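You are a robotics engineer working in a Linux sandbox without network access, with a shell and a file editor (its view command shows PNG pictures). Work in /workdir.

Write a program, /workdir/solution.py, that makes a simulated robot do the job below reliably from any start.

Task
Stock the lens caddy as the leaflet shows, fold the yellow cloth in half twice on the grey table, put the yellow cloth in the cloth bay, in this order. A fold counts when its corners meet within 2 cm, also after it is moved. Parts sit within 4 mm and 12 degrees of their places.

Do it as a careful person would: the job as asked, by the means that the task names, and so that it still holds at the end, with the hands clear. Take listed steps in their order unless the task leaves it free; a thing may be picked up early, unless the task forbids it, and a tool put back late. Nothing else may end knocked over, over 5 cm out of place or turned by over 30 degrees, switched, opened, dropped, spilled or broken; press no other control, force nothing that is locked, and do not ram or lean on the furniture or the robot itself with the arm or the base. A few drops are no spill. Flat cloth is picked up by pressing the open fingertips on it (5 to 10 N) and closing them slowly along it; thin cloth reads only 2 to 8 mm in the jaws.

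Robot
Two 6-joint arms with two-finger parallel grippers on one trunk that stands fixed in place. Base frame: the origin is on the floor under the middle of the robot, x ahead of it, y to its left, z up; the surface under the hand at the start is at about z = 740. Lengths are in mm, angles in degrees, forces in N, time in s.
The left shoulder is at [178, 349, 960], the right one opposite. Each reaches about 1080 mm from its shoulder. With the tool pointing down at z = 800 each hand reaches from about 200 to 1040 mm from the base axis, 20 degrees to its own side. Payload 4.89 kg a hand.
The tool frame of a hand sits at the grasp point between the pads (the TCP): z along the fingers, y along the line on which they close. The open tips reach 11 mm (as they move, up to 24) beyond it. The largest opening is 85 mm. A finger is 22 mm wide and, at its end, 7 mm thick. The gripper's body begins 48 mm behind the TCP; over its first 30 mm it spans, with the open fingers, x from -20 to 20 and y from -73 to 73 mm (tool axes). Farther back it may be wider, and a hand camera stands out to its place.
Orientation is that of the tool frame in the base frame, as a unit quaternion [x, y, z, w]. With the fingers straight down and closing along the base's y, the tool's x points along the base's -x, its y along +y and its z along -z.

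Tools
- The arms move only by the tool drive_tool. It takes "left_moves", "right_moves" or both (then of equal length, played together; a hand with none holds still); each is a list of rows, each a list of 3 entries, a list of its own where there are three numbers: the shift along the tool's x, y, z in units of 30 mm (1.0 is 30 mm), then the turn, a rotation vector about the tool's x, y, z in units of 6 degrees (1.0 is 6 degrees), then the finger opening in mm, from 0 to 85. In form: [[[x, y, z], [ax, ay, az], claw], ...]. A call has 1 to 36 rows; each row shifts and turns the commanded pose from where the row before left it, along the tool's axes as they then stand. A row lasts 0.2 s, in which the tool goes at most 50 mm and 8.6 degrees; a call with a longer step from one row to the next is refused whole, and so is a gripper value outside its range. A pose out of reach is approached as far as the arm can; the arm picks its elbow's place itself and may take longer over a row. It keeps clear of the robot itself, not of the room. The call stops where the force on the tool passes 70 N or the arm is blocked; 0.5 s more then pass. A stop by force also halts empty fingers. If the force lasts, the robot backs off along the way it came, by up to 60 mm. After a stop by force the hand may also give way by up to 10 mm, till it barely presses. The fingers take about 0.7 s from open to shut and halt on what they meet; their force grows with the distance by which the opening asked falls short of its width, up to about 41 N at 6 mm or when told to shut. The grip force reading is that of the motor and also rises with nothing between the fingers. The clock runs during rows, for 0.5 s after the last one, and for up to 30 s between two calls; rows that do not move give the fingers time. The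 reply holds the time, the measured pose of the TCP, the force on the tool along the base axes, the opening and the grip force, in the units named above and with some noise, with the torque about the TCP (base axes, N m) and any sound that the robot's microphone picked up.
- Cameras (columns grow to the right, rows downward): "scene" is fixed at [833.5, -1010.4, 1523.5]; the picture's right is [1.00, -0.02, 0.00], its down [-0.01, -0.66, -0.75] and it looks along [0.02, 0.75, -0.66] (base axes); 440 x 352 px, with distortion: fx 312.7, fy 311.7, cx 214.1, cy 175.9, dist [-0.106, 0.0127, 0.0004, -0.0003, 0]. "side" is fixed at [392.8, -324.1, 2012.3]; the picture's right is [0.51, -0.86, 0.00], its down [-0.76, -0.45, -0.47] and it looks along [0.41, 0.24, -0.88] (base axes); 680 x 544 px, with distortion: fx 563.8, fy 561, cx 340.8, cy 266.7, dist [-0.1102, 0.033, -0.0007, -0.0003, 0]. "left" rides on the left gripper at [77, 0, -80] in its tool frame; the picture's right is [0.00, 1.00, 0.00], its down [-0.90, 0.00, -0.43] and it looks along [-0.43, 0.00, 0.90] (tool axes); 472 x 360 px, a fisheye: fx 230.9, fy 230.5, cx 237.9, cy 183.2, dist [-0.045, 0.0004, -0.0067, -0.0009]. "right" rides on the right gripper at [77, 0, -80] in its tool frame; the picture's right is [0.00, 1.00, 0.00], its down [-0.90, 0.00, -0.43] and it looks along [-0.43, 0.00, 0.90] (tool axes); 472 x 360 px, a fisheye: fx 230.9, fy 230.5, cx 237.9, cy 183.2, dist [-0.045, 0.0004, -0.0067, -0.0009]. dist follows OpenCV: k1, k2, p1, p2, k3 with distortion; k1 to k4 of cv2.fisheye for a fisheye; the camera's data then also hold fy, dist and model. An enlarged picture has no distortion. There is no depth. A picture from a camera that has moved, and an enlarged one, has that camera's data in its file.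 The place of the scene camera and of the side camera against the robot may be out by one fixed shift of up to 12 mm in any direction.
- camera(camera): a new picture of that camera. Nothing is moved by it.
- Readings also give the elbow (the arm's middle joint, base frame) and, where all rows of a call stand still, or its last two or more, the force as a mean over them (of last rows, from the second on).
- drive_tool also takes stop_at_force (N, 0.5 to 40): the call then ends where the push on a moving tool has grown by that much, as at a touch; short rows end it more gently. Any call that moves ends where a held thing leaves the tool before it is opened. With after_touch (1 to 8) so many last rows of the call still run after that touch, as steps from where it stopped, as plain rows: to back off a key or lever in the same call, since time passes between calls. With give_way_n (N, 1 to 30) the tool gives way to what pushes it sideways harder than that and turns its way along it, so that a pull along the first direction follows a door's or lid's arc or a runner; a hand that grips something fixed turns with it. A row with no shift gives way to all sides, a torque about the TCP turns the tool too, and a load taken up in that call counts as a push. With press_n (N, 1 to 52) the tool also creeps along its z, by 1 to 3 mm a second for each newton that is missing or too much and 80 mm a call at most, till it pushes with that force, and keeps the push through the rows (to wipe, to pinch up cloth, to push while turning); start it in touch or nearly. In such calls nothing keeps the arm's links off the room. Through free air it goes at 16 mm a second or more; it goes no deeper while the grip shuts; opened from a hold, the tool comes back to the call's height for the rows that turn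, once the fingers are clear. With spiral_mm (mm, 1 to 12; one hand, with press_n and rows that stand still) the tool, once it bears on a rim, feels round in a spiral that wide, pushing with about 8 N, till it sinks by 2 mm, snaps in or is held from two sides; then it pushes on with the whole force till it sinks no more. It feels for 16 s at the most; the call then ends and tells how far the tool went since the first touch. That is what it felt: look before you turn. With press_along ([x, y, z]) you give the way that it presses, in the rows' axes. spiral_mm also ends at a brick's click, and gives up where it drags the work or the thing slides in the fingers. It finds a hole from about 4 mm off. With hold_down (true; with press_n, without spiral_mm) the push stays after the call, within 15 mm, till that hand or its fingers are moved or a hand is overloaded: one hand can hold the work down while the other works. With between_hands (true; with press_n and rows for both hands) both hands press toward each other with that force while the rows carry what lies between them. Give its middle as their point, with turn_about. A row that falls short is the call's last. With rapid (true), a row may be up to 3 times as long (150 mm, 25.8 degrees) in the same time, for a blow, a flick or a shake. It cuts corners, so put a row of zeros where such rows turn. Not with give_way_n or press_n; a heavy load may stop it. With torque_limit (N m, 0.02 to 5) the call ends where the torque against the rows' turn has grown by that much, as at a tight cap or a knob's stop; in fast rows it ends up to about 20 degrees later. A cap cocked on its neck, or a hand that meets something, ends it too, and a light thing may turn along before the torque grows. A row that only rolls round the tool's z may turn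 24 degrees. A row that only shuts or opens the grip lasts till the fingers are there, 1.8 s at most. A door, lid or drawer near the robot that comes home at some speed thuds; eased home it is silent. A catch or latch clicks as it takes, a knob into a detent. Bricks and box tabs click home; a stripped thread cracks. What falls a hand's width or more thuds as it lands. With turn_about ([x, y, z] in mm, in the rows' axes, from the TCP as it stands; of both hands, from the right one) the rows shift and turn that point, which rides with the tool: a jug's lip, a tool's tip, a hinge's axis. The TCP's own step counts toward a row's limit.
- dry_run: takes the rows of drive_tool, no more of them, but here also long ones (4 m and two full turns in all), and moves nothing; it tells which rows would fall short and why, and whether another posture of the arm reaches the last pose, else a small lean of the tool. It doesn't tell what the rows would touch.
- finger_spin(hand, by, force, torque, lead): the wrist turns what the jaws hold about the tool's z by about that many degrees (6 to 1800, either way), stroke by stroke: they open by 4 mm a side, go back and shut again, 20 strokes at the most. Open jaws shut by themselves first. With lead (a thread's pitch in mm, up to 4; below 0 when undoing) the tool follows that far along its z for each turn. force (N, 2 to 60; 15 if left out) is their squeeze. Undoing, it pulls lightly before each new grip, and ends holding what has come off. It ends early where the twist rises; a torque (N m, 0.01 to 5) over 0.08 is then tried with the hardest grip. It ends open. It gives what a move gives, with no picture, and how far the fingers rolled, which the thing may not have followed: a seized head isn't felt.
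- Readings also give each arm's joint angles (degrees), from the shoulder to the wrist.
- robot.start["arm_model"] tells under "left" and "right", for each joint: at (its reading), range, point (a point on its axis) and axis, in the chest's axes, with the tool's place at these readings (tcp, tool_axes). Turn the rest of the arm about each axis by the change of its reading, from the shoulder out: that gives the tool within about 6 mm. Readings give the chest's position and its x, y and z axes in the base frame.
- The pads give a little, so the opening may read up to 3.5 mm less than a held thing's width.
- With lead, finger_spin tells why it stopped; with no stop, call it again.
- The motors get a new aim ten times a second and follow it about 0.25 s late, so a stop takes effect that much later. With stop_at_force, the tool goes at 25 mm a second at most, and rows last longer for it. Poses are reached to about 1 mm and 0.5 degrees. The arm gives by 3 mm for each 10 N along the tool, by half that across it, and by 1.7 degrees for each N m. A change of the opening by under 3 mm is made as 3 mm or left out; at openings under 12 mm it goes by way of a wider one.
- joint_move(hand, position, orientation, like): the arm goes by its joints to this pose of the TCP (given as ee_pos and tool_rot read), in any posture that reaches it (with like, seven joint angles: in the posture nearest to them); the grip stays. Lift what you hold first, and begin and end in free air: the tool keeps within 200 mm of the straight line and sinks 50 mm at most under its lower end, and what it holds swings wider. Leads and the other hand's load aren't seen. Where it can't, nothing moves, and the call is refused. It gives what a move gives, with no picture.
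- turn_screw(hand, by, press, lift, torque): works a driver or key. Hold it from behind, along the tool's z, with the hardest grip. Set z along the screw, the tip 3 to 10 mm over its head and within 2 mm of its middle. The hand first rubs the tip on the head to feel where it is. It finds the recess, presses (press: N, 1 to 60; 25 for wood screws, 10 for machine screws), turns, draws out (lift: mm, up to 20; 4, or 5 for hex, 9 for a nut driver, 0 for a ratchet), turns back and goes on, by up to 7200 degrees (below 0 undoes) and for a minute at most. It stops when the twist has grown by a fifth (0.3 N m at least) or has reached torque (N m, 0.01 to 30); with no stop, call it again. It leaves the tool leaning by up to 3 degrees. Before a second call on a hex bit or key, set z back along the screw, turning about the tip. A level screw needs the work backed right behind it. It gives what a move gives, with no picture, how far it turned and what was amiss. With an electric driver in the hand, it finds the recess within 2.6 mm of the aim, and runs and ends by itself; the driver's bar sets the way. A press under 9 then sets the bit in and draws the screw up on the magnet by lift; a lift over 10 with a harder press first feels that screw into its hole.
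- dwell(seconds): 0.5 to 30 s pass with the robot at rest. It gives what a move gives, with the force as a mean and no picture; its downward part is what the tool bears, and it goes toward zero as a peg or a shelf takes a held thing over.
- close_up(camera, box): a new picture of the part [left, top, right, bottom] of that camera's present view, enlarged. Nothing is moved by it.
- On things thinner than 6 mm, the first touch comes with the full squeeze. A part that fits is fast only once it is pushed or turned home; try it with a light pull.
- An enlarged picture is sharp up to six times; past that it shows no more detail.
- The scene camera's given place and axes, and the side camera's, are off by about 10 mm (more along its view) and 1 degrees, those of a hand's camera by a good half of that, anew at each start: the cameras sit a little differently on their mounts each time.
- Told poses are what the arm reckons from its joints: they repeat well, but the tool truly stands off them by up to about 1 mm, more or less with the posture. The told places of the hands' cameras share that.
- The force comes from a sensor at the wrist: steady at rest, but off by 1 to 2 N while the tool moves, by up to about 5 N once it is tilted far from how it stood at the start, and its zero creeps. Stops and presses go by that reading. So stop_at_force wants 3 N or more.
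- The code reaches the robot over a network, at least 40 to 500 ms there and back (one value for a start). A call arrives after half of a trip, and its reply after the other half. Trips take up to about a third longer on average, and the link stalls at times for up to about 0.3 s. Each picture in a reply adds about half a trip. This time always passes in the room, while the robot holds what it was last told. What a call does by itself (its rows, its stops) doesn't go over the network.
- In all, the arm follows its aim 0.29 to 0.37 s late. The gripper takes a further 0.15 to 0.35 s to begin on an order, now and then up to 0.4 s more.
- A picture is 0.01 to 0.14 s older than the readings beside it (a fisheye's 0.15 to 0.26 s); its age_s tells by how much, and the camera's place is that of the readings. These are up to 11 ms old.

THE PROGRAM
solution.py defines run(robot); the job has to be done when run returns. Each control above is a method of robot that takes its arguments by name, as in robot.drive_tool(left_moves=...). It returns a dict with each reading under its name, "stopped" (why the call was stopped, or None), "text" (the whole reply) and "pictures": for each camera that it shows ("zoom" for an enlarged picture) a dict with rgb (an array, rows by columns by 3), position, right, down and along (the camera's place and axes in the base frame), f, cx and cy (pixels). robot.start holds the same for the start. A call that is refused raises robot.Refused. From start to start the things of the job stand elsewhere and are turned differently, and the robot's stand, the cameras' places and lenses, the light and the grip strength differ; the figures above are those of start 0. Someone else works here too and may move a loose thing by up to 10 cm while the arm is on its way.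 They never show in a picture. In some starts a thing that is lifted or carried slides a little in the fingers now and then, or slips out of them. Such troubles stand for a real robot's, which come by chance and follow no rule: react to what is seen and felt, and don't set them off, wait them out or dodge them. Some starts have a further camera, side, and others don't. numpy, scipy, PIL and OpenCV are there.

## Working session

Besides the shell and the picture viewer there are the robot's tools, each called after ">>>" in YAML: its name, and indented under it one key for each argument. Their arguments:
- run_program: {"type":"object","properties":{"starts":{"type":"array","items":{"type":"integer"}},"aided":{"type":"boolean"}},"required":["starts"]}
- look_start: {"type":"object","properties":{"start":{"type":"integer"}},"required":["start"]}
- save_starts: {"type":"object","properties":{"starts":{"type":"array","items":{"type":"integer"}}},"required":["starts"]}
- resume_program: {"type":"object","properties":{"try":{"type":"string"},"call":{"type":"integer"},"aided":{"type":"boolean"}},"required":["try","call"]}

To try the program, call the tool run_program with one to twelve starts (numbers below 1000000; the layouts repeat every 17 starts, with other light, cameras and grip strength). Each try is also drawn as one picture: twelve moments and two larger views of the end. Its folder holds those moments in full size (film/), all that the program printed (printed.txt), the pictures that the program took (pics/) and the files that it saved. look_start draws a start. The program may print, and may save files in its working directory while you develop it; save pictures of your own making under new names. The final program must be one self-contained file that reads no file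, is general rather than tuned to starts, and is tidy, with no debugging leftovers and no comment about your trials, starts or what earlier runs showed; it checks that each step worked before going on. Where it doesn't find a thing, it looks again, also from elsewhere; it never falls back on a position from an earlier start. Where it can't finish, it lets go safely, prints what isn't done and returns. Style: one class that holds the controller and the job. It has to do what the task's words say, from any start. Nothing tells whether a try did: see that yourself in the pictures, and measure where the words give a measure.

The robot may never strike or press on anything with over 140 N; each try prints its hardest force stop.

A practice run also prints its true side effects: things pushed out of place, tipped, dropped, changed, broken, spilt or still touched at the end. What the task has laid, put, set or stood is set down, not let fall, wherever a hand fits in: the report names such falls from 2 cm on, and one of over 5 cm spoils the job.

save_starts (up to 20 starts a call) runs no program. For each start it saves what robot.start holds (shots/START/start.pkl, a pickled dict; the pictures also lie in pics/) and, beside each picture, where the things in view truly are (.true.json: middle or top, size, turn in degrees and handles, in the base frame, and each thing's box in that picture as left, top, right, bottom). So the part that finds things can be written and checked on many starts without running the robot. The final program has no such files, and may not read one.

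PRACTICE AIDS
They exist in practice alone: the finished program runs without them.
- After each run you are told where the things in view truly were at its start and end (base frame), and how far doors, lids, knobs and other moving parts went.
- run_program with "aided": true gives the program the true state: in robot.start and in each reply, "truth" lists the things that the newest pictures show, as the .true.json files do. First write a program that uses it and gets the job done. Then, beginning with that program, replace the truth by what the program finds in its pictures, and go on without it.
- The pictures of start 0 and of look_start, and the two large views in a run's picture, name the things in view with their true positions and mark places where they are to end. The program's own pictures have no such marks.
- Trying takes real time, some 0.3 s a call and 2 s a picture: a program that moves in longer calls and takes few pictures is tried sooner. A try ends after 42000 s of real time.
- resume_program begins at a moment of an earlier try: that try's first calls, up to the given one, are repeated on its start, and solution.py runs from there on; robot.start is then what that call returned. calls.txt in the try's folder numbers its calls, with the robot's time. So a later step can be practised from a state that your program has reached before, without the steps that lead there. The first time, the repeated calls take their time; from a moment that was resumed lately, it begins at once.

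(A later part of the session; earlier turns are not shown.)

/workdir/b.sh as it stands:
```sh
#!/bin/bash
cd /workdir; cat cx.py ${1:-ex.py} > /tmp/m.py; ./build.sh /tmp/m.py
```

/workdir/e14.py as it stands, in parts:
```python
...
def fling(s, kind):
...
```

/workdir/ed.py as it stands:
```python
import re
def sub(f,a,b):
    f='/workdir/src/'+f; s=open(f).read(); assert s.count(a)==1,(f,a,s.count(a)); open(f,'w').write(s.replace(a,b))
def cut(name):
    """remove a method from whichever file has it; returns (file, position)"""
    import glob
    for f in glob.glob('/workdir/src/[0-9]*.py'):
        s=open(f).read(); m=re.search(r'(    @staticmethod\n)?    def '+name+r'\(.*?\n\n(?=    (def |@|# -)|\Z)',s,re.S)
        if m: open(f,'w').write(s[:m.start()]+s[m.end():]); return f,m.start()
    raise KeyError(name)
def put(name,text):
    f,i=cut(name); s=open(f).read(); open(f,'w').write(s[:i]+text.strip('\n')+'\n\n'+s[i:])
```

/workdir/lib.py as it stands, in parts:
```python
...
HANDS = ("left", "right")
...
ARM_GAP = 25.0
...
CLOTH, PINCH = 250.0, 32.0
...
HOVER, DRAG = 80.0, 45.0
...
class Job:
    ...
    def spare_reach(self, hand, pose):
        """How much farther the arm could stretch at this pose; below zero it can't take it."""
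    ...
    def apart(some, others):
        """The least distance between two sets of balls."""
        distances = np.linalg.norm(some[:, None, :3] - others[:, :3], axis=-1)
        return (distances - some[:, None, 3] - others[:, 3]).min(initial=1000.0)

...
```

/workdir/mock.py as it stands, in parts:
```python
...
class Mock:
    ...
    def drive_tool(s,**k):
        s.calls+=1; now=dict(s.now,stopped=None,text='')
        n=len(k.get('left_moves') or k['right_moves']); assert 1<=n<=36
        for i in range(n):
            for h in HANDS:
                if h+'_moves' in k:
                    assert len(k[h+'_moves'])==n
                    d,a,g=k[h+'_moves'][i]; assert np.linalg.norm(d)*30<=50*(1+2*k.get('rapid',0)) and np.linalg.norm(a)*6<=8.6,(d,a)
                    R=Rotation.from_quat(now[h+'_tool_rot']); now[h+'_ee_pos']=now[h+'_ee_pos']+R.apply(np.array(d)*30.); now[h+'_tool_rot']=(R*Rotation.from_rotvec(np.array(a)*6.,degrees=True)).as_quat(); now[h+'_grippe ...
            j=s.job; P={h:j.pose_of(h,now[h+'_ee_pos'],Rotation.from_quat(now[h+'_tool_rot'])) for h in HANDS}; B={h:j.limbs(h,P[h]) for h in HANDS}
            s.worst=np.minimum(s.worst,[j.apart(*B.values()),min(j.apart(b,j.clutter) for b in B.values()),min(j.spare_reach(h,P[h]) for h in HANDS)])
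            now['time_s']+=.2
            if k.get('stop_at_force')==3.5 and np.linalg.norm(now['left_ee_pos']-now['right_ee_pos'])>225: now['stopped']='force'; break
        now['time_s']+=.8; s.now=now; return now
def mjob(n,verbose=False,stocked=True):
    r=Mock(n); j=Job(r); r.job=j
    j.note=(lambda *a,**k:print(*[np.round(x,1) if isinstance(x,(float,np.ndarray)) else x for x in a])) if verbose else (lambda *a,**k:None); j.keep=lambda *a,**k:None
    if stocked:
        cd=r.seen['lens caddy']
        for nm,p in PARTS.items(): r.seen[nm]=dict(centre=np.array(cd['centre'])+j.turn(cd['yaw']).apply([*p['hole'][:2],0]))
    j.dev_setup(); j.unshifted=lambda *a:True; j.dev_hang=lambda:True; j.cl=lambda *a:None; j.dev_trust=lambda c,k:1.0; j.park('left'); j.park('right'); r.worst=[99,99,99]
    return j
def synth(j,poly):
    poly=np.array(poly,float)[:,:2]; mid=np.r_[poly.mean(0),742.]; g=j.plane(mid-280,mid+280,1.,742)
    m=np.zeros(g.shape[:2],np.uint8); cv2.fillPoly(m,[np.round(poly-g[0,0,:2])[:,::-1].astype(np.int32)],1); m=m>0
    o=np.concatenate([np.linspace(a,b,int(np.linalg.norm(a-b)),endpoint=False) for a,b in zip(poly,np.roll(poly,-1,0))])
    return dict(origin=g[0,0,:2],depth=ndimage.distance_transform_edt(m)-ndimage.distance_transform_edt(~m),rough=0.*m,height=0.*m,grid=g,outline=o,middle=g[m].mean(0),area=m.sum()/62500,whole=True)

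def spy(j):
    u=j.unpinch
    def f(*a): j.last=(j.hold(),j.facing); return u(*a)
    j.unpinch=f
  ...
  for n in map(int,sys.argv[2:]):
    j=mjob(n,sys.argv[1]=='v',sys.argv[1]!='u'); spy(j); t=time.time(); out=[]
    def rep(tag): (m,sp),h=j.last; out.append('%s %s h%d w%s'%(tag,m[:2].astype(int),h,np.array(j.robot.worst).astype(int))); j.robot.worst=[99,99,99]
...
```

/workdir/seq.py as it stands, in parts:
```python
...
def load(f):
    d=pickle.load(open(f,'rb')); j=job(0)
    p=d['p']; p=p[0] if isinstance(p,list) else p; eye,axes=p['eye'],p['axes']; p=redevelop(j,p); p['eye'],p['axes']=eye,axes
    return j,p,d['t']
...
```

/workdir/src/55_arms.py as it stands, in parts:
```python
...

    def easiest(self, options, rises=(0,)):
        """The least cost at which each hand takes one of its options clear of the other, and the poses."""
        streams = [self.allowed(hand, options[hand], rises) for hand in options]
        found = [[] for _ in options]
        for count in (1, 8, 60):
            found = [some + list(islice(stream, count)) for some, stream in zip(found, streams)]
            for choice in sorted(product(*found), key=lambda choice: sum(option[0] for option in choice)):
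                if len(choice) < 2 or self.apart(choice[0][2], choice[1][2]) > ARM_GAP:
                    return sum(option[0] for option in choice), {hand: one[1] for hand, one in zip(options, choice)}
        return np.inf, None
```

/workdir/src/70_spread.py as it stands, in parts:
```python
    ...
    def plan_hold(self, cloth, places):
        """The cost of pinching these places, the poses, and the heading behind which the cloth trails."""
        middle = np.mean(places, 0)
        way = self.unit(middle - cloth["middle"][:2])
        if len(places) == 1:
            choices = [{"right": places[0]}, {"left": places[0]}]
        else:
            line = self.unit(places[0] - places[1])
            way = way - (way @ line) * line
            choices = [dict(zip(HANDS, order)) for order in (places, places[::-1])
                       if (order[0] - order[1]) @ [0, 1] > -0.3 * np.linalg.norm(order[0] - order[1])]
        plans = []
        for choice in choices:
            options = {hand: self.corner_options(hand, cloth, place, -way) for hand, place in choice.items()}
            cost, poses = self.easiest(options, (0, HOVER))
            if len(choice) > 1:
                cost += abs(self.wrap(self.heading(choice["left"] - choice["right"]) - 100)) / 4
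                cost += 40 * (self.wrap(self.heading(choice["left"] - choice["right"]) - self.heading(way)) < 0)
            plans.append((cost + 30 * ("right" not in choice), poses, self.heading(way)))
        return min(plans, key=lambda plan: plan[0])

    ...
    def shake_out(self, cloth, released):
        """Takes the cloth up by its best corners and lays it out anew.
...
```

```bash
cd /workdir && python3 - <<'E'
s=open('/workdir/mock.py').read()
s=s.replace("            now['time_s']+=.2\n","""            if getattr(s,'loud',0) and (j.apart(*B.values())<12 or min(j.apart(b,j.clutter) for b in B.values())<-4 or min(j.spare_reach(h,P[h]) for h in HANDS)<-20):
                import traceback; print('  BAD',[f.name for f in traceback.extract_stack()[1:-3]],i,'/',n,int(j.apart(*B.values())),[int(j.apart(b,j.clutter)) for b in B.values()],[int(j.spare_reach(h,P[h])) for h in HANDS],*[p.round().astype(int) for p in P.values()])
            now['time_s']+=.2
""").replace("spy(j); t=","spy(j); j.robot.loud=sys.argv[1]=='l'; t=")
open('/workdir/mock.py','w').write(s)
E
python3 mock.py l 9 4 0 | sed 's/  */ /g;s/\[ /[/g' | cut -c1-200
```

```text
 BAD ['shake_out', 'pinch'] 5 / 11 24 [101, 57] [59, -100] [624 -225 766 -180 0 0] [618 -382 766 -165 0 0]
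 BAD ['shake_out', 'pinch'] 6 / 11 19 [103, 58] [57, -100] [624 -228 766 -180 0 0] [617 -379 766 -165 0 0]
 BAD ['shake_out', 'pinch'] 7 / 11 15 [105, 58] [55, -100] [624 -230 766 -180 0 0] [616 -377 766 -165 0 0]
 BAD ['shake_out', 'pinch'] 8 / 11 13 [106, 59] [54, -100] [624 -231 766 -180 0 0] [616 -376 766 -165 0 0]
 BAD ['shake_out', 'pinch'] 9 / 11 13 [106, 59] [54, -100] [624 -231 766 -180 0 0] [616 -376 766 -165 0 0]
 BAD ['shake_out', 'pinch'] 10 / 11 13 [106, 59] [54, -100] [624 -231 766 -180 0 0] [616 -376 766 -165 0 0]
 BAD ['shake_out', 'pinch'] 0 / 2 13 [109, 63] [53, -100] [624 -231 774 -180 0 0] [616 -376 774 -165 0 0]
 BAD ['shake_out', 'pinch'] 1 / 2 13 [111, 67] [53, -100] [624 -231 781 -180 0 0] [616 -376 781 -165 0 0]
 BAD ['shake_out', 'f', 'unpinch'] 6 / 14 114 [63, -4] [33, 291] [717 -169 768 -179 0 0] [719 -411 768 -155 -8 0]
 BAD ['shake_out', 'f', 'unpinch'] 7 / 14 118 [61, -5] [34, 290] [717 -167 768 -179 0 0] [720 -413 768 -155 -8 0]
 BAD ['shake_out', 'f', 'unpinch'] 8 / 14 122 [59, -5] [36, 289] [717 -164 768 -179 0 0] [721 -415 768 -155 -8 0]
 BAD ['shake_out', 'f', 'unpinch'] 9 / 14 126 [57, -6] [37, 288] [717 -162 768 -179 0 0] [722 -417 768 -155 -8 0]
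 BAD ['shake_out', 'f', 'unpinch'] 10 / 14 130 [55, -7] [39, 287] [717 -160 768 -179 0 0] [723 -418 768 -155 -8 0]
 BAD ['shake_out', 'f', 'unpinch'] 11 / 14 134 [53, -7] [40, 286] [717 -158 768 -179 0 0] [723 -420 768 -155 -8 0]
 BAD ['shake_out', 'f', 'unpinch'] 12 / 14 134 [53, -7] [40, 286] [717 -158 768 -179 0 0] [723 -420 768 -155 -8 0]
 BAD ['shake_out', 'f', 'unpinch'] 13 / 14 134 [53, -7] [40, 286] [717 -158 768 -179 0 0] [723 -420 768 -155 -8 0]
 BAD ['shake_out', 'f', 'unpinch'] 0 / 7 134 [53, -7] [40, 286] [717 -158 769 -179 0 0] [723 -420 769 -155 -8 0]
 BAD ['shake_out', 'f', 'unpinch'] 1 / 7 134 [54, -6] [40, 286] [717 -158 769 -179 0 0] [723 -420 769 -155 -8 0]
 BAD ['shake_out', 'f', 'unpinch'] 2 / 7 134 [54, -6] [40, 286] [717 -158 770 -179 0 0] [723 -420 770 -155 -8 0]
 BAD ['shake_out', 'f', 'unpinch'] 3 / 7 134 [54, -5] [40, 286] [717 -158 771 -179 0 0] [723 -420 770 -155 -8 0]
 BAD ['shake_out', 'f', 'unpinch'] 4 / 7 134 [54, -5] [40, 286] [717 -158 771 -179 0 0] [723 -420 771 -155 -8 0]
 BAD ['shake_out', 'f', 'unpinch'] 5 / 7 134 [54, -4] [40, 286] [717 -158 772 -179 0 0] [723 -420 771 -155 -8 0]
 BAD ['shake_out', 'f', 'unpinch'] 6 / 7 134 [55, -4] [40, 286] [717 -158 772 -179 0 0] [723 -420 772 -155 -8 0]
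 BAD ['shake_out', 'pinch'] 6 / 11 10 [82, 47] [226, 238] [518 -176 767 -75 16 0] [696 -179 766 -90 0 0]
 BAD ['shake_out', 'pinch'] 7 / 11 7 [81, 47] [225, 240] [520 -175 767 -75 16 0] [693 -179 766 -90 0 0]
 BAD ['shake_out', 'pinch'] 8 / 11 5 [80, 47] [225, 241] [521 -175 767 -75 16 0] [692 -179 766 -90 0 0]
 BAD ['shake_out', 'pinch'] 9 / 11 5 [80, 47] [225, 241] [521 -175 767 -75 16 0] [692 -179 766 -90 0 0]
 BAD ['shake_out', 'pinch'] 10 / 11 5 [80, 47] [225, 241] [521 -175 767 -75 16 0] [692 -179 766 -90 0 0]
 BAD ['shake_out', 'pinch'] 0 / 2 5 [84, 52] [224, 241] [521 -175 775 -75 16 0] [692 -179 774 -90 0 0]
 BAD ['shake_out', 'pinch'] 1 / 2 5 [89, 58] [224, 240] [521 -175 782 -75 16 0] [692 -179 781 -90 0 0]
 BAD ['shake_out', 'bring', 'sweep_to'] 0 / 24 10 [103, 81] [218, 243] [521 -181 805 -75 16 0] [692 -187 804 -90 -2 0]
 BAD ['shake_out', 'f', 'unpinch'] 3 / 14 101 [71, -4] [7, 292] [712 -235 768 -165 -8 0] [716 -467 768 -160 -8 0]
 BAD ['shake_out', 'f', 'unpinch'] 4 / 14 105 [73, -4] [9, 291] [712 -233 768 -165 -8 0] [717 -469 768 -160 -8 0]
 BAD ['shake_out', 'f', 'unpinch'] 5 / 14 109 [75, -4] [11, 290] [711 -231 768 -165 -8 0] [717 -471 768 -160 -8 0]
 BAD ['shake_out', 'f', 'unpinch'] 6 / 14 113 [77, -4] [13, 289] [710 -229 768 -165 -8 0] [718 -473 768 -160 -8 0]
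 BAD ['shake_out', 'f', 'unpinch'] 7 / 14 117 [79, -5] [15, 288] [710 -227 768 -165 -8 0] [719 -475 768 -160 -8 0]
 BAD ['shake_out', 'f', 'unpinch'] 8 / 14 121 [81, -5] [16, 287] [709 -225 768 -165 -8 0] [719 -477 768 -160 -8 0]
 BAD ['shake_out', 'f', 'unpinch'] 9 / 14 125 [83, -6] [18, 286] [709 -223 768 -165 -8 0] [720 -479 768 -160 -8 0]
 BAD ['shake_out', 'f', 'unpinch'] 10 / 14 128 [85, -7] [20, 286] [708 -221 768 -165 -8 0] [721 -481 768 -160 -8 0]
 BAD ['shake_out', 'f', 'unpinch'] 11 / 14 132 [87, -7] [22, 285] [708 -218 768 -165 -8 0] [722 -483 768 -160 -8 0]
 BAD ['shake_out', 'f', 'unpinch'] 12 / 14 132 [87, -7] [22, 285] [708 -218 768 -165 -8 0] [722 -483 768 -160 -8 0]
 BAD ['shake_out', 'f', 'unpinch'] 13 / 14 132 [87, -7] [22, 285] [708 -218 768 -165 -8 0] [722 -483 768 -160 -8 0]
 BAD ['shake_out', 'f', 'unpinch'] 0 / 7 132 [87, -7] [22, 284] [708 -218 769 -165 -8 0] [722 -483 769 -160 -8 0]
 BAD ['shake_out', 'f', 'unpinch'] 1 / 7 132 [87, -7] [22, 284] [708 -218 769 -165 -8 0] [722 -483 769 -160 -8 0]
 BAD ['shake_out', 'f', 'unpinch'] 2 / 7 132 [87, -6] [22, 284] [708 -218 770 -165 -8 0] [722 -483 770 -160 -8 0]
 BAD ['shake_out', 'f', 'unpinch'] 3 / 7 132 [87, -6] [22, 284] [708 -218 770 -165 -8 0] [722 -483 770 -160 -8 0]
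 BAD ['shake_out', 'f', 'unpinch'] 4 / 7 132 [87, -5] [22, 284] [708 -218 771 -165 -8 0] [722 -483 771 -160 -8 0]
 BAD ['shake_out', 'f', 'unpinch'] 5 / 7 132 [88, -5] [22, 284] [708 -218 771 -165 -8 0] [722 -483 771 -160 -8 0]
 BAD ['shake_out', 'f', 'unpinch'] 6 / 7 132 [88, -4] [22, 284] [708 -218 772 -165 -8 0] [722 -483 772 -160 -8 0]
9 | [457 -790] | cpu 5 sim 230 | a [717 -290] h0 w[13 -7 -100] | b [717 -350] h0 w[5 -7 1] | iron [717 -350] h0 w[99 57 -3] | f1 True [597 -230] h0 w[83 17 -6] | f2 True [586 -170] h0 w[37 5 3] | stow
 BAD ['shake_out', 'pinch'] 5 / 11 10 [72, 33] [221, 183] [466 41 766 -90 0 0] [649 39 767 -75 -8 0]
 BAD ['shake_out', 'pinch'] 6 / 11 7 [70, 32] [223, 185] [468 41 766 -90 0 0] [647 39 767 -75 -8 0]
 BAD ['shake_out', 'pinch'] 7 / 11 4 [69, 31] [225, 187] [471 41 766 -90 0 0] [644 38 767 -75 -8 0]
 BAD ['shake_out', 'pinch'] 8 / 11 3 [68, 31] [226, 188] [472 41 766 -90 0 0] [643 38 767 -75 -8 0]
 BAD ['shake_out', 'pinch'] 9 / 11 3 [68, 31] [226, 188] [472 41 766 -90 0 0] [643 38 767 -75 -8 0]
 BAD ['shake_out', 'pinch'] 10 / 11 3 [68, 31] [226, 188] [472 41 766 -90 0 0] [643 38 767 -75 -8 0]
 BAD ['shake_out', 'pinch'] 0 / 2 3 [70, 36] [226, 188] [472 41 774 -90 0 0] [643 38 774 -75 -8 0]
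 BAD ['shake_out', 'pinch'] 1 / 2 3 [73, 42] [227, 187] [472 41 781 -90 0 0] [643 38 782 -75 -8 0]
 BAD ['shake_out', 'bring', 'sweep_to'] 0 / 23 8 [88, 65] [235, 192] [471 34 804 -90 0 0] [643 30 804 -75 -10 0]
4 | [407 -690] | cpu 5 sim 230 | a [667 -69] h0 w[23 0 48] | b [667 -89] h0 w[3 0 35] | iron [667 -89] h0 w[99 19 99] | f1 True [547 -50] h0 w[89 19 65] | f2 True [536 -10] h0 w[26 7 85] | stow True [
 BAD ['shake_out', 'pinch'] 5 / 11 11 [46, 31] [194, 42] [666 -10 767 -90 8 0] [848 -8 767 -90 -8 0]
 BAD ['shake_out', 'pinch'] 6 / 11 8 [44, 32] [192, 44] [668 -10 767 -90 8 0] [846 -8 767 -90 -8 0]
 BAD ['shake_out', 'pinch'] 7 / 11 5 [42, 32] [190, 46] [671 -10 767 -90 8 0] [843 -8 767 -90 -8 0]
 BAD ['shake_out', 'pinch'] 8 / 11 4 [41, 32] [189, 47] [672 -10 767 -90 8 0] [842 -8 767 -90 -8 0]
 BAD ['shake_out', 'pinch'] 9 / 11 4 [41, 32] [189, 47] [672 -10 767 -90 8 0] [842 -8 767 -90 -8 0]
 BAD ['shake_out', 'pinch'] 10 / 11 4 [41, 32] [189, 47] [672 -10 767 -90 8 0] [842 -8 767 -90 -8 0]
 BAD ['shake_out', 'pinch'] 0 / 2 4 [44, 34] [188, 47] [672 -10 774 -90 8 0] [842 -8 774 -90 -8 0]
 BAD ['shake_out', 'pinch'] 1 / 2 4 [48, 35] [188, 46] [672 -10 782 -90 8 0] [842 -8 782 -90 -8 0]
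 BAD ['shake_out', 'bring', 'sweep_to'] 0 / 23 10 [63, 50] [182, 52] [671 -15 805 -90 8 0] [842 -17 804 -90 -10 0]
 BAD ['shake_out', 'f', 'unpinch'] 6 / 14 110 [25, -4] [14, 137] [850 -181 763 -175 -40 0] [870 -421 768 -154 -8 0]
 BAD ['shake_out', 'f', 'unpinch'] 7 / 14 115 [26, -4] [15, 136] [850 -179 763 -175 -40 0] [870 -423 768 -154 -8 0]
 BAD ['shake_out', 'f', 'unpinch'] 8 / 14 119 [27, -4] [17, 135] [850 -177 763 -175 -40 0] [871 -424 768 -154 -8 0]
 BAD ['shake_out', 'f', 'unpinch'] 9 / 14 123 [28, -5] [18, 134] [850 -175 763 -175 -40 0] [872 -426 768 -154 -8 0]
 BAD ['shake_out', 'f', 'unpinch'] 10 / 14 127 [29, -6] [20, 133] [849 -173 763 -175 -40 0] [873 -428 768 -154 -8 0]
 BAD ['shake_out', 'f', 'unpinch'] 11 / 14 131 [31, -7] [22, 132] [849 -171 763 -175 -40 0] [874 -430 768 -154 -8 0]
 BAD ['shake_out', 'f', 'unpinch'] 12 / 14 131 [31, -7] [22, 132] [849 -171 763 -175 -40 0] [874 -430 768 -154 -8 0]
 BAD ['shake_out', 'f', 'unpinch'] 13 / 14 131 [31, -7] [22, 132] [849 -171 763 -175 -40 0] [874 -430 768 -154 -8 0]
 BAD ['shake_out', 'f', 'unpinch'] 0 / 7 131 [31, -6] [22, 132] [849 -171 763 -175 -40 0] [874 -430 769 -154 -8 0]
 BAD ['shake_out', 'f', 'unpinch'] 1 / 7 131 [31, -6] [22, 132] [849 -171 764 -175 -40 0] [874 -430 769 -154 -8 0]
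 BAD ['shake_out', 'f', 'unpinch'] 2 / 7 131 [31, -5] [22, 132] [849 -171 764 -175 -40 0] [874 -430 770 -154 -8 0]
 BAD ['shake_out', 'f', 'unpinch'] 3 / 7 131 [31, -5] [22, 132] [849 -171 765 -175 -40 0] [874 -430 770 -154 -8 0]
 BAD ['shake_out', 'f', 'unpinch'] 4 / 7 131 [31, -4] [22, 132] [849 -171 765 -175 -40 0] [874 -430 771 -154 -8 0]
 BAD ['shake_out', 'f', 'unpinch'] 5 / 7 131 [31, -4] [22, 132] [849 -171 766 -175 -40 0] [874 -430 771 -154 -8 0]
0 | [607 -640] | cpu 5 sim 235 | a [867 -120] h0 w[14 0 2] | b [867 -300] h0 w[4 -7 3] | iron [867 -300] h0 w[99 3 -2] | f1 True [747 -120] h0 w[99 4 10] | f2 True [736 -59] h0 w[49 8 -7] | stow True 
```

```bash
cd /workdir && python3 - <<'E'
from ed import *
sub('55_arms.py','def easiest(self, options, rises=(0,)):','def easiest(self, options, rises=(0,), gap=ARM_GAP):')
sub('55_arms.py','choice[1][2]) > ARM_GAP','choice[1][2]) > gap')
sub('70_spread.py','self.easiest(options, (0, HOVER))','self.easiest(options, (0, HOVER), ARM_GAP + PINCH / 2)')
E
./b.sh e14.py; cat > t27.py <<'E'
from mock import *
import e14
for k in ('np','TABLE_Z','UP','CLOTH','HANDS'): setattr(e14,k,globals()[k])
print([j for j in pickle.load(open('shots/0/start.pkl','rb'))['arm_model']['left']['range']])
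for n in (8,7,11,4,5,9,3,6,12,13):
  out=[]
  for kind in ('F1','F3'):
    j=mjob(n); spy(j); notes=[]; j.note=lambda *a,**k:notes.append(a[0]); j.dev_lay=lambda:e14.fling(j,kind)
    c=np.array(j.robot.seen['yellow cloth']['centre'])[:2]; sg=1 if kind=='F1' else -1
    j.shake_out(synth(j,c+sg*np.array([[0,-120],[-75,-80],[-75,40],[0,110]])),[]); (m,sp),h=j.last
    out.append((kind,m[:2].astype(int).tolist(),int(h),np.array(j.robot.worst).astype(int).tolist(),[x for x in notes if x.isupper()]))
  print(n,out)
E
python3 t27.py
```

```text
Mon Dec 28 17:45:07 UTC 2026
[[-170.0, 170.0], [-95.0, 112.0], [0.0, 0.0], [2.0, 164.0], [-66.0, 273.0], [-170.0, 170.0], [-175.0, 175.0]]
8 [('F1', [793, -39], 30, [23, 0, -100], []), ('F3', [505, -52], 180, [20, 28, 41], [])]
7 [('F1', [766, -154], 15, [18, 10, 89], []), ('F3', [466, -153], 180, [20, 52, 11], [])]
11 [('F1', [711, -92], 75, [18, -5, 2], []), ('F3', [530, -212], 180, [20, 24, 5], [])]
4 [('F1', [766, -54], 15, [18, 5, 99], []), ('F3', [467, -65], 180, [20, 54, 57], [])]
5 [('F1', [917, -92], 15, [18, 6, -16], []), ('F3', [617, -104], 180, [20, 50, 0], [])]
9 [('F1', [793, -189], 30, [-4, -4, 16], []), ('F3', [553, -261], 195, [20, 34, 1], [])]
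3 [('F1', [821, -16], 60, [15, 2, -21], []), ('F3', [580, -87], 180, [20, 31, 4], [])]
6 [('F1', [701, -41], 90, [18, 13, 6], []), ('F3', [580, -138], 180, [20, 33, 2], [])]
12 [('F1', [844, -189], 45, [21, 8, 0], []), ('F3', [701, -418], 270, [19, -8, 0], [])]
13 [('F1', [917, -41], 15, [18, 5, 4], []), ('F3', [617, -54], 180, [20, 47, 6], [])]
```

>>> run_program:
  starts: [8,25,7,24,11,4,5,9,3,6,12,13]
  aided: true

```text
start 8: the program ran to its end; ended at 461 s after 224 calls; force stops 0; side effects: none; picture: runs/041_start8/film.png
truly, at the start (base frame, mm): lens caddy middle [745.0, 207.0, 754.0], turned -112.0 degrees; spare lens middle [653.0, 470.0, 761.0], turned 121.0 degrees; air blower middle [486.0, 166.0, 789.0], turned -125.0 degrees; wipes tin middle [543.0, 401.0, 768.0], turned 8.0 degrees; lens fluid bottle middle [775.0, 454.0, 780.0], turned 23.0 degrees; swab tube middle [502.0, 342.0, 778.0], turned 29.0 degrees; lens brush middle [866.0, 416.0, 778.0], turned -115.0 degrees; inspection torch middle [492.0, 289.0, 777.0], turned 46.0 degrees; yellow cloth middle [603.0, -133.0, 758.0], its own corners [[613.0, -10.0, 742.0], [615.0, -103.0, 741.0], [648.0, -240.0, 741.0], [520.0, -163.0, 741.0]], 25% lying open; grey table top [699.0, -55.0, 740.0], turned -90.0 degrees; cloth bay top [809.0, 181.0, 744.0], turned -112.0 degrees; leaflet middle [843.0, -425.0, 873.0], turned -90.0 degrees
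truly, at the end (base frame, mm): lens caddy middle [745.0, 207.0, 754.0], turned -112.0 degrees; spare lens middle [653.0, 470.0, 761.0], turned 121.0 degrees; air blower middle [486.0, 166.0, 789.0], turned -125.0 degrees; wipes tin middle [543.0, 401.0, 768.0], turned 8.0 degrees; lens fluid bottle middle [775.0, 454.0, 780.0], turned 23.0 degrees; swab tube middle [502.0, 342.0, 778.0], turned 29.0 degrees; lens brush middle [866.0, 416.0, 778.0], turned -115.0 degrees; inspection torch middle [492.0, 289.0, 777.0], turned 46.0 degrees; yellow cloth middle [799.0, 185.0, 753.0], its own corners [[727.0, 161.0, 744.0], [728.0, 156.0, 756.0], [743.0, 148.0, 745.0], [727.0, 156.0, 745.0]], 22% lying open; grey table top [699.0, -55.0, 740.0], turned -90.0 degrees; cloth bay top [809.0, 181.0, 744.0], turned -112.0 degrees

start 25: the program ran to its end; ended at 395 s after 195 calls; force stops 0; side effects: none; picture: runs/041_start25/film.png
truly, at the start (base frame, mm): lens caddy middle [745.0, 207.0, 754.0], turned -112.0 degrees; spare lens middle [653.0, 470.0, 761.0], turned 120.0 degrees; air blower middle [487.0, 166.0, 789.0], turned -125.0 degrees; wipes tin middle [543.0, 401.0, 768.0], turned 8.0 degrees; lens fluid bottle middle [776.0, 454.0, 780.0], turned 22.0 degrees; swab tube middle [502.0, 342.0, 778.0], turned 29.0 degrees; lens brush middle [866.0, 415.0, 778.0], turned -115.0 degrees; inspection torch middle [492.0, 289.0, 777.0], turned 46.0 degrees; yellow cloth middle [603.0, -133.0, 758.0], its own corners [[613.0, -10.0, 742.0], [615.0, -103.0, 741.0], [648.0, -240.0, 741.0], [520.0, -163.0, 741.0]], 25% lying open; grey table top [699.0, -55.0, 740.0], turned -90.0 degrees; cloth bay top [809.0, 180.0, 744.0], turned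 -112.0 degrees; leaflet middle [843.0, -425.0, 873.0], turned -90.0 degrees
truly, at the end (base frame, mm): lens caddy middle [745.0, 207.0, 754.0], turned -112.0 degrees; spare lens middle [653.0, 470.0, 761.0], turned 120.0 degrees; air blower middle [487.0, 166.0, 789.0], turned -125.0 degrees; wipes tin middle [543.0, 401.0, 768.0], turned 8.0 degrees; lens fluid bottle middle [776.0, 454.0, 780.0], turned 22.0 degrees; swab tube middle [502.0, 342.0, 778.0], turned 29.0 degrees; lens brush middle [866.0, 415.0, 778.0], turned -115.0 degrees; inspection torch middle [492.0, 289.0, 777.0], turned 46.0 degrees; yellow cloth middle [823.0, 176.0, 750.0], its own corners [[730.0, 155.0, 745.0], [739.0, 136.0, 745.0], [762.0, 130.0, 745.0], [764.0, 145.0, 746.0]], 28% lying open; grey table top [699.0, -55.0, 740.0], turned -90.0 degrees; cloth bay top [809.0, 180.0, 744.0], turned -112.0 degrees

start 7: the program ran to its end; ended at 440 s after 184 calls; force stops 0; side effects: none; picture: runs/041_start7/film.png
truly, at the start (base frame, mm): lens caddy middle [692.0, 111.0, 754.0], turned -92.0 degrees; spare lens middle [551.0, -91.0, 761.0], turned 45.0 degrees; air blower middle [458.0, 265.0, 789.0], turned -65.0 degrees; wipes tin middle [638.0, 314.0, 768.0], turned 55.0 degrees; lens fluid bottle middle [461.0, 137.0, 780.0], turned -122.0 degrees; swab tube middle [527.0, 275.0, 778.0], turned -165.0 degrees; lens brush middle [764.0, 288.0, 778.0], turned -108.0 degrees; inspection torch middle [660.0, -79.0, 777.0], turned -178.0 degrees; yellow cloth middle [564.0, -240.0, 756.0], its own corners [[543.0, -126.0, 741.0], [549.0, -217.0, 741.0], [615.0, -322.0, 741.0], [656.0, -252.0, 741.0]], 29% lying open; grey table top [649.0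, -205.0, 740.0], turned -90.0 degrees; cloth bay top [761.0, 109.0, 744.0], turned -92.0 degrees
truly, at the end (base frame, mm): lens caddy middle [692.0, 111.0, 754.0], turned -92.0 degrees; spare lens middle [551.0, -91.0, 761.0], turned 45.0 degrees; air blower middle [458.0, 265.0, 789.0], turned -65.0 degrees; wipes tin middle [638.0, 314.0, 768.0], turned 55.0 degrees; lens fluid bottle middle [461.0, 137.0, 780.0], turned -122.0 degrees; swab tube middle [527.0, 275.0, 778.0], turned -165.0 degrees; lens brush middle [764.0, 288.0, 778.0], turned -108.0 degrees; inspection torch middle [660.0, -79.0, 777.0], turned -178.0 degrees; yellow cloth middle [566.0, -341.0, 742.0], its own corners [[695.0, -470.0, 742.0], [685.0, -219.0, 752.0], [437.0, -211.0, 743.0], [447.0, -457.0, 757.0]], 96% lying open; grey table top [649.0, -205.0, 740.0], turned -90.0 degrees; cloth bay top [761.0, 109.0, 744.0], turned -92.0 degrees; leaflet middle [795.0, -576.0, 873.0], turned -90.0 degrees

start 24: the program ran to its end; ended at 478 s after 228 calls; force stops 0; side effects: none; picture: runs/041_start24/film.png
truly, at the start (base frame, mm): lens caddy middle [692.0, 111.0, 754.0], turned -92.0 degrees; spare lens middle [551.0, -91.0, 761.0], turned 45.0 degrees; air blower middle [458.0, 265.0, 789.0], turned -65.0 degrees; wipes tin middle [638.0, 314.0, 768.0], turned 55.0 degrees; lens fluid bottle middle [461.0, 137.0, 780.0], turned -122.0 degrees; swab tube middle [527.0, 275.0, 778.0], turned -165.0 degrees; lens brush middle [764.0, 288.0, 778.0], turned -108.0 degrees; inspection torch middle [660.0, -79.0, 777.0], turned -178.0 degrees; yellow cloth middle [564.0, -240.0, 756.0], its own corners [[543.0, -126.0, 741.0], [549.0, -217.0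, 741.0], [615.0, -322.0, 741.0], [656.0, -252.0, 741.0]], 29% lying open; grey table top [649.0, -205.0, 740.0], turned -90.0 degrees; cloth bay top [761.0, 109.0, 744.0], turned -92.0 degrees
truly, at the end (base frame, mm): lens caddy middle [692.0, 111.0, 754.0], turned -92.0 degrees; spare lens middle [551.0, -91.0, 761.0], turned 45.0 degrees; air blower middle [458.0, 265.0, 789.0], turned -65.0 degrees; wipes tin middle [638.0, 314.0, 768.0], turned 55.0 degrees; lens fluid bottle middle [461.0, 137.0, 780.0], turned -122.0 degrees; swab tube middle [527.0, 275.0, 778.0], turned -165.0 degrees; lens brush middle [764.0, 288.0, 778.0], turned -108.0 degrees; inspection torch middle [660.0, -79.0, 777.0], turned -178.0 degrees; yellow cloth middle [755.0, 112.0, 751.0], its own corners [[699.0, 50.0, 749.0], [723.0, 78.0, 747.0], [690.0, 57.0, 747.0], [695.0, 56.0, 746.0]], 24% lying open; grey table top [649.0, -205.0, 740.0], turned -90.0 degrees; cloth bay top [761.0, 109.0, 744.0], turned -92.0 degrees; leaflet middle [793.0, -575.0, 873.0], turned -90.0 degrees

start 11: the program ran to its end; ended at 450 s after 195 calls; force stops 0; side effects: none; picture: runs/041_start11/film.png
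truly, at the start (base frame, mm): lens caddy middle [810.0, 74.0, 754.0], turned 164.0 degrees; spare lens middle [598.0, -78.0, 761.0], turned -15.0 degrees; air blower middle [614.0, 99.0, 789.0], turned -22.0 degrees; wipes tin middle [591.0, 219.0, 768.0], turned 26.0 degrees; lens fluid bottle middle [780.0, 347.0, 780.0], turned -44.0 degrees; swab tube middle [570.0, 320.0, 778.0], turned 78.0 degrees; lens brush middle [842.0, 306.0, 778.0], turned -110.0 degrees; inspection torch middle [709.0, 349.0, 777.0], turned 149.0 degrees; yellow cloth middle [720.0, -227.0, 756.0], its own corners [[699.0, -112.0, 742.0], [712.0, -198.0, 741.0], [811.0, -301.0, 741.0], [659.0, -239.0, 741.0]], 26% lying open; grey table top [749.0, -155.0, 740.0], turned -90.0 degrees; cloth bay top [791.0, 7.0, 744.0], turned 164.0 degrees; leaflet middle [894.0, -526.0, 873.0], turned -89.0 degrees
truly, at the end (base frame, mm): lens caddy middle [810.0, 74.0, 754.0], turned 164.0 degrees; spare lens middle [598.0, -78.0, 761.0], turned -15.0 degrees; air blower middle [614.0, 99.0, 789.0], turned -22.0 degrees; wipes tin middle [591.0, 219.0, 768.0], turned 26.0 degrees; lens fluid bottle middle [780.0, 347.0, 780.0], turned -44.0 degrees; swab tube middle [570.0, 320.0, 778.0], turned 78.0 degrees; lens brush middle [842.0, 306.0, 778.0], turned -110.0 degrees; inspection torch middle [709.0, 349.0, 777.0], turned 149.0 degrees; yellow cloth middle [789.0, 6.0, 750.0], its own corners [[711.0, -29.0, 747.0], [723.0, -35.0, 745.0], [714.0, -34.0, 745.0], [714.0, -26.0, 745.0]], 25% lying open; grey table top [749.0, -155.0, 740.0], turned -90.0 degrees; cloth bay top [791.0, 7.0, 744.0], turned 164.0 degrees

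start 4: the program ran to its end; ended at 486 s after 205 calls; force stops 0; side effects: none; picture: runs/041_start4/film.png
truly, at the start (base frame, mm): lens caddy middle [705.0, 203.0, 754.0], turned -89.0 degrees; spare lens middle [494.0, 17.0, 761.0], turned -1.0 degrees; air blower middle [477.0, 405.0, 789.0], turned 8.0 degrees; wipes tin middle [457.0, 327.0, 768.0], turned 104.0 degrees; lens fluid bottle middle [596.0, -21.0, 780.0], turned 26.0 degrees; swab tube middle [589.0, 65.0, 778.0], turned 51.0 degrees; lens brush middle [448.0, 172.0, 778.0], turned -138.0 degrees; inspection torch middle [513.0, 321.0, 777.0], turned -152.0 degrees; yellow cloth middle [551.0, -170.0, 754.0], its own corners [[542.0, -52.0, 743.0], [558.0, -146.0, 741.0], [599.0, -256.0, 741.0], [588.0, -156.0, 741.0]], 30% lying open; grey table top [649.0, -105.0, 740.0], turned -90.0 degrees; cloth bay top [774.0, 203.0, 744.0], turned -89.0 degrees; leaflet middle [793.0, -475.0, 873.0], turned -90.0 degrees
truly, at the end (base frame, mm): lens caddy middle [705.0, 203.0, 754.0], turned -89.0 degrees; spare lens middle [494.0, 17.0, 761.0], turned -1.0 degrees; air blower middle [477.0, 405.0, 789.0], turned 8.0 degrees; wipes tin middle [457.0, 327.0, 768.0], turned 104.0 degrees; lens fluid bottle middle [596.0, -21.0, 780.0], turned 26.0 degrees; swab tube middle [589.0, 65.0, 778.0], turned 51.0 degrees; lens brush middle [448.0, 172.0, 778.0], turned -138.0 degrees; inspection torch middle [513.0, 321.0, 777.0], turned -152.0 degrees; yellow cloth middle [505.0, -369.0, 745.0], its own corners [[657.0, -388.0, 741.0], [474.0, -412.0, 741.0], [372.0, -300.0, 714.0], [430.0, -391.0, 759.0]], 43% lying open; grey table top [649.0, -105.0, 740.0], turned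 -90.0 degrees; cloth bay top [774.0, 203.0, 744.0], turned -89.0 degrees; leaflet middle [803.0, -475.0, 873.0], turned -90.0 degrees

start 5: the program ran to its end; ended at 453 s after 216 calls; force stops 0; side effects: none; picture: runs/041_start5/film.png
truly, at the start (base frame, mm): lens caddy middle [845.0, 166.0, 754.0], turned -86.0 degrees; spare lens middle [634.0, -50.0, 761.0], turned 116.0 degrees; air blower middle [633.0, 121.0, 789.0], turned -175.0 degrees; wipes tin middle [638.0, 196.0, 768.0], turned -128.0 degrees; lens fluid bottle middle [604.0, 288.0, 780.0], turned 99.0 degrees; swab tube middle [777.0, 333.0, 778.0], turned -30.0 degrees; lens brush middle [624.0, 51.0, 778.0], turned 107.0 degrees; inspection torch middle [713.0, -22.0, 777.0], turned 21.0 degrees; yellow cloth middle [736.0, -210.0, 754.0], its own corners [[701.0, -98.0, 742.0], [749.0, -161.0, 741.0], [813.0, -267.0, 741.0], [758.0, -213.0, 749.0]], 24% lying open; grey table top [799.0, -155.0, 740.0], turned -90.0 degrees; cloth bay top [914.0, 170.0, 744.0], turned -86.0 degrees; leaflet middle [943.0, -525.0, 873.0], turned -90.0 degrees
truly, at the end (base frame, mm): lens caddy middle [847.0, 182.0, 754.0], turned -89.0 degrees; spare lens middle [634.0, -50.0, 761.0], turned 116.0 degrees; air blower middle [633.0, 121.0, 789.0], turned -175.0 degrees; wipes tin middle [638.0, 196.0, 768.0], turned -128.0 degrees; lens fluid bottle middle [604.0, 288.0, 780.0], turned 99.0 degrees; swab tube middle [777.0, 333.0, 778.0], turned -30.0 degrees; lens brush middle [624.0, 51.0, 778.0], turned 107.0 degrees; inspection torch middle [684.0, -23.0, 777.0], turned 25.0 degrees; yellow cloth middle [732.0, -164.0, 746.0], its own corners [[705.0, -318.0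, 741.0], [814.0, -166.0, 748.0], [676.0, 4.0, 756.0], [797.0, -167.0, 741.0]], 49% lying open; grey table top [799.0, -155.0, 740.0], turned -90.0 degrees; cloth bay top [916.0, 183.0, 744.0], turned -89.0 degrees; leaflet middle [947.0, -526.0, 873.0], turned -91.0 degrees

start 9: the program ran to its end; ended at 411 s after 178 calls; force stops 0; side effects: none; picture: runs/041_start9/film.png
truly, at the start (base frame, mm): lens caddy middle [741.0, 44.0, 754.0], turned -82.0 degrees; spare lens middle [555.0, -159.0, 761.0], turned -163.0 degrees; air blower middle [729.0, 277.0, 789.0], turned -51.0 degrees; wipes tin middle [707.0, 208.0, 768.0], turned 20.0 degrees; lens fluid bottle middle [884.0, 200.0, 780.0], turned -97.0 degrees; swab tube middle [534.0, 224.0, 778.0], turned 165.0 degrees; lens brush middle [479.0, 200.0, 778.0], turned -29.0 degrees; inspection torch middle [832.0, 239.0, 777.0], turned 28.0 degrees; yellow cloth middle [624.0, -297.0, 754.0], its own corners [[562.0, -198.0, 743.0], [619.0, -264.0, 741.0], [724.0, -345.0, 741.0], [615.0, -261.0, 762.0]], 25% lying open; grey table top [699.0, -205.0, 740.0], turned -90.0 degrees; cloth bay top [809.0, 54.0, 744.0], turned -82.0 degrees
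truly, at the end (base frame, mm): lens caddy middle [741.0, 44.0, 754.0], turned -82.0 degrees; spare lens middle [555.0, -159.0, 761.0], turned -163.0 degrees; air blower middle [729.0, 277.0, 789.0], turned -51.0 degrees; wipes tin middle [707.0, 208.0, 768.0], turned 20.0 degrees; lens fluid bottle middle [884.0, 200.0, 780.0], turned -97.0 degrees; swab tube middle [534.0, 224.0, 778.0], turned 165.0 degrees; lens brush middle [479.0, 200.0, 778.0], turned -29.0 degrees; inspection torch middle [832.0, 239.0, 777.0], turned 28.0 degrees; yellow cloth middle [805.0, 51.0, 753.0], its own corners [[734.0, 76.0, 745.0], [745.0, 106.0, 745.0], [748.0, 114.0, 745.0], [738.0, 97.0, 745.0]], 24% lying open; grey table top [699.0, -205.0, 740.0], turned -90.0 degrees; cloth bay top [809.0, 54.0, 744.0], turned -82.0 degrees

start 3: the program ran to its end; ended at 472 s after 217 calls; force stops 0; side effects: none; picture: runs/041_start3/film.png
truly, at the start (base frame, mm): lens caddy middle [835.0, 209.0, 754.0], turned 176.0 degrees; spare lens middle [625.0, 73.0, 761.0], turned -116.0 degrees; air blower middle [813.0, 422.0, 789.0], turned 110.0 degrees; wipes tin middle [602.0, 405.0, 768.0], turned 57.0 degrees; lens fluid bottle middle [791.0, 492.0, 780.0], turned 76.0 degrees; swab tube middle [879.0, 474.0, 778.0], turned 68.0 degrees; lens brush middle [743.0, 431.0, 778.0], turned 92.0 degrees; inspection torch middle [681.0, 417.0, 777.0], turned 58.0 degrees; yellow cloth middle [739.0, -146.0, 756.0], its own corners [[701.0, -50.0, 741.0], [745.0, -137.0, 741.0], [813.0, -233.0, 741.0], [791.0, -96.0, 741.0]], 30% lying open; grey table top [799.0, -55.0, 740.0], turned -90.0 degrees; cloth bay top [830.0, 140.0, 744.0], turned 176.0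 degrees
truly, at the end (base frame, mm): lens caddy middle [835.0, 209.0, 754.0], turned 176.0 degrees; spare lens middle [625.0, 73.0, 761.0], turned -116.0 degrees; air blower middle [813.0, 422.0, 789.0], turned 110.0 degrees; wipes tin middle [602.0, 405.0, 768.0], turned 57.0 degrees; lens fluid bottle middle [791.0, 492.0, 780.0], turned 76.0 degrees; swab tube middle [879.0, 474.0, 778.0], turned 68.0 degrees; lens brush middle [743.0, 431.0, 778.0], turned 92.0 degrees; inspection torch middle [681.0, 417.0, 777.0], turned 58.0 degrees; yellow cloth middle [824.0, 140.0, 753.0], its own corners [[753.0, 96.0, 745.0], [774.0, 93.0, 748.0], [753.0, 90.0, 745.0], [757.0, 95.0, 746.0]], 23% lying open; grey table top [799.0, -55.0, 740.0], turned -90.0 degrees; cloth bay top [830.0, 140.0, 744.0], turned 176.0 degrees

start 6: the program ran to its end; ended at 455 s after 189 calls; force stops 0; side effects: none; picture: runs/041_start6/film.png
truly, at the start (base frame, mm): lens caddy middle [796.0, 157.0, 754.0], turned -172.0 degrees; spare lens middle [637.0, 132.0, 761.0], turned -7.0 degrees; air blower middle [623.0, 394.0, 789.0], turned 94.0 degrees; wipes tin middle [688.0, 397.0, 768.0], turned -44.0 degrees; lens fluid bottle middle [644.0, -67.0, 780.0], turned -44.0 degrees; swab tube middle [584.0, 309.0, 778.0], turned -124.0 degrees; lens brush middle [648.0, 236.0, 778.0], turned -86.0 degrees; inspection torch middle [809.0, 433.0, 777.0], turned 118.0 degrees; yellow cloth middle [737.0, -190.0, 755.0], its own corners [[704.0, -82.0, 742.0], [724.0, -172.0, 741.0], [808.0, -261.0, 741.0], [763.0, -157.0, 741.0]], 26% lying open; grey table top [799.0, -105.0, 740.0], turned -90.0 degrees; cloth bay top [806.0, 89.0, 744.0], turned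 -172.0 degrees
truly, at the end (base frame, mm): lens caddy middle [796.0, 157.0, 754.0], turned -172.0 degrees; spare lens middle [637.0, 132.0, 761.0], turned -7.0 degrees; air blower middle [623.0, 394.0, 789.0], turned 94.0 degrees; wipes tin middle [688.0, 397.0, 768.0], turned -44.0 degrees; lens fluid bottle middle [644.0, -67.0, 780.0], turned -44.0 degrees; swab tube middle [584.0, 309.0, 778.0], turned -124.0 degrees; lens brush middle [648.0, 236.0, 778.0], turned -86.0 degrees; inspection torch middle [809.0, 433.0, 777.0], turned 118.0 degrees; yellow cloth middle [698.0, -345.0, 742.0], its own corners [[573.0, -476.0, 742.0], [818.0, -464.0, 742.0], [823.0, -218.0, 741.0], [576.0, -228.0, 741.0]], 93% lying open; grey table top [799.0, -105.0, 740.0], turned -90.0 degrees; cloth bay top [806.0, 89.0, 744.0], turned -172.0 degrees; leaflet middle [950.0, -477.0, 873.0], turned -90.0 degrees

start 12: the program ran to its end; ended at 454 s after 195 calls; force stops 0; side effects: none; picture: runs/041_start12/film.png
truly, at the start (base frame, mm): lens caddy middle [828.0, 35.0, 754.0], turned -146.0 degrees; spare lens middle [610.0, -14.0, 761.0], turned -55.0 degrees; air blower middle [614.0, 171.0, 789.0], turned 38.0 degrees; wipes tin middle [817.0, 261.0, 768.0], turned -158.0 degrees; lens fluid bottle middle [666.0, 324.0, 780.0], turned -62.0 degrees; swab tube middle [774.0, 315.0, 778.0], turned -155.0 degrees; lens brush middle [699.0, 277.0, 778.0], turned -174.0 degrees; inspection torch middle [839.0, 317.0, 777.0], turned 9.0 degrees; yellow cloth middle [770.0, -277.0, 756.0], its own corners [[749.0, -162.0, 742.0], [762.0, -248.0, 741.0], [861.0, -351.0, 741.0], [709.0, -289.0, 741.0]], 26% lying open; grey table top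 [799.0, -205.0, 740.0], turned -90.0 degrees; cloth bay top [867.0, -22.0, 744.0], turned -146.0 degrees
truly, at the end (base frame, mm): lens caddy middle [828.0, 35.0, 754.0], turned -146.0 degrees; spare lens middle [610.0, -14.0, 761.0], turned -55.0 degrees; air blower middle [614.0, 171.0, 789.0], turned 38.0 degrees; wipes tin middle [817.0, 261.0, 768.0], turned -158.0 degrees; lens fluid bottle middle [666.0, 324.0, 780.0], turned -62.0 degrees; swab tube middle [774.0, 315.0, 778.0], turned -155.0 degrees; lens brush middle [699.0, 277.0, 778.0], turned -174.0 degrees; inspection torch middle [839.0, 317.0, 777.0], turned 9.0 degrees; yellow cloth middle [870.0, -20.0, 750.0], its own corners [[850.0, -105.0, 746.0], [855.0, -96.0, 745.0], [845.0, -99.0, 745.0], [846.0, -101.0, 745.0]], 25% lying open; grey table top [799.0, -205.0, 740.0], turned -90.0 degrees; cloth bay top [867.0, -22.0, 744.0], turned -146.0 degrees

start 13: the program ran to its end; ended at 454 s after 180 calls; force stops 0; side effects: none; picture: runs/041_start13/film.png
truly, at the start (base frame, mm): lens caddy middle [849.0, 214.0, 754.0], turned -86.0 degrees; spare lens middle [620.0, 156.0, 761.0], turned -5.0 degrees; air blower middle [842.0, 9.0, 789.0], turned 160.0 degrees; wipes tin middle [877.0, 406.0, 768.0], turned -119.0 degrees; lens fluid bottle middle [691.0, -8.0, 780.0], turned -122.0 degrees; swab tube middle [812.0, 375.0, 778.0], turned 122.0 degrees; lens brush middle [603.0, 360.0, 778.0], turned 131.0 degrees; inspection torch middle [570.0, 284.0, 777.0], turned 117.0 degrees; yellow cloth middle [721.0, -200.0, 753.0], its own corners [[715.0, -86.0, 742.0], [739.0, -167.0, 741.0], [782.0, -283.0, 741.0], [691.0, -196.0, 769.0]], 23%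 lying open; grey table top [799.0, -105.0, 740.0], turned -90.0 degrees; cloth bay top [918.0, 220.0, 744.0], turned -86.0 degrees; leaflet middle [943.0, -475.0, 873.0], turned -90.0 degrees
truly, at the end (base frame, mm): lens caddy middle [849.0, 214.0, 754.0], turned -86.0 degrees; spare lens middle [620.0, 156.0, 761.0], turned -5.0 degrees; air blower middle [842.0, 9.0, 789.0], turned 160.0 degrees; wipes tin middle [877.0, 406.0, 768.0], turned -119.0 degrees; lens fluid bottle middle [691.0, -8.0, 780.0], turned -122.0 degrees; swab tube middle [812.0, 375.0, 778.0], turned 122.0 degrees; lens brush middle [603.0, 360.0, 778.0], turned 131.0 degrees; inspection torch middle [570.0, 284.0, 777.0], turned 117.0 degrees; yellow cloth middle [721.0, -264.0, 742.0], its own corners [[593.0, -138.0, 747.0], [597.0, -384.0, 741.0], [850.0, -391.0, 743.0], [844.0, -145.0, 743.0]], 94% lying open; grey table top [799.0, -105.0, 740.0], turned -90.0 degrees; cloth bay top [918.0, 220.0, 744.0], turned -86.0 degrees; leaflet middle [950.0, -478.0, 873.0], turned -91.0 degrees
```

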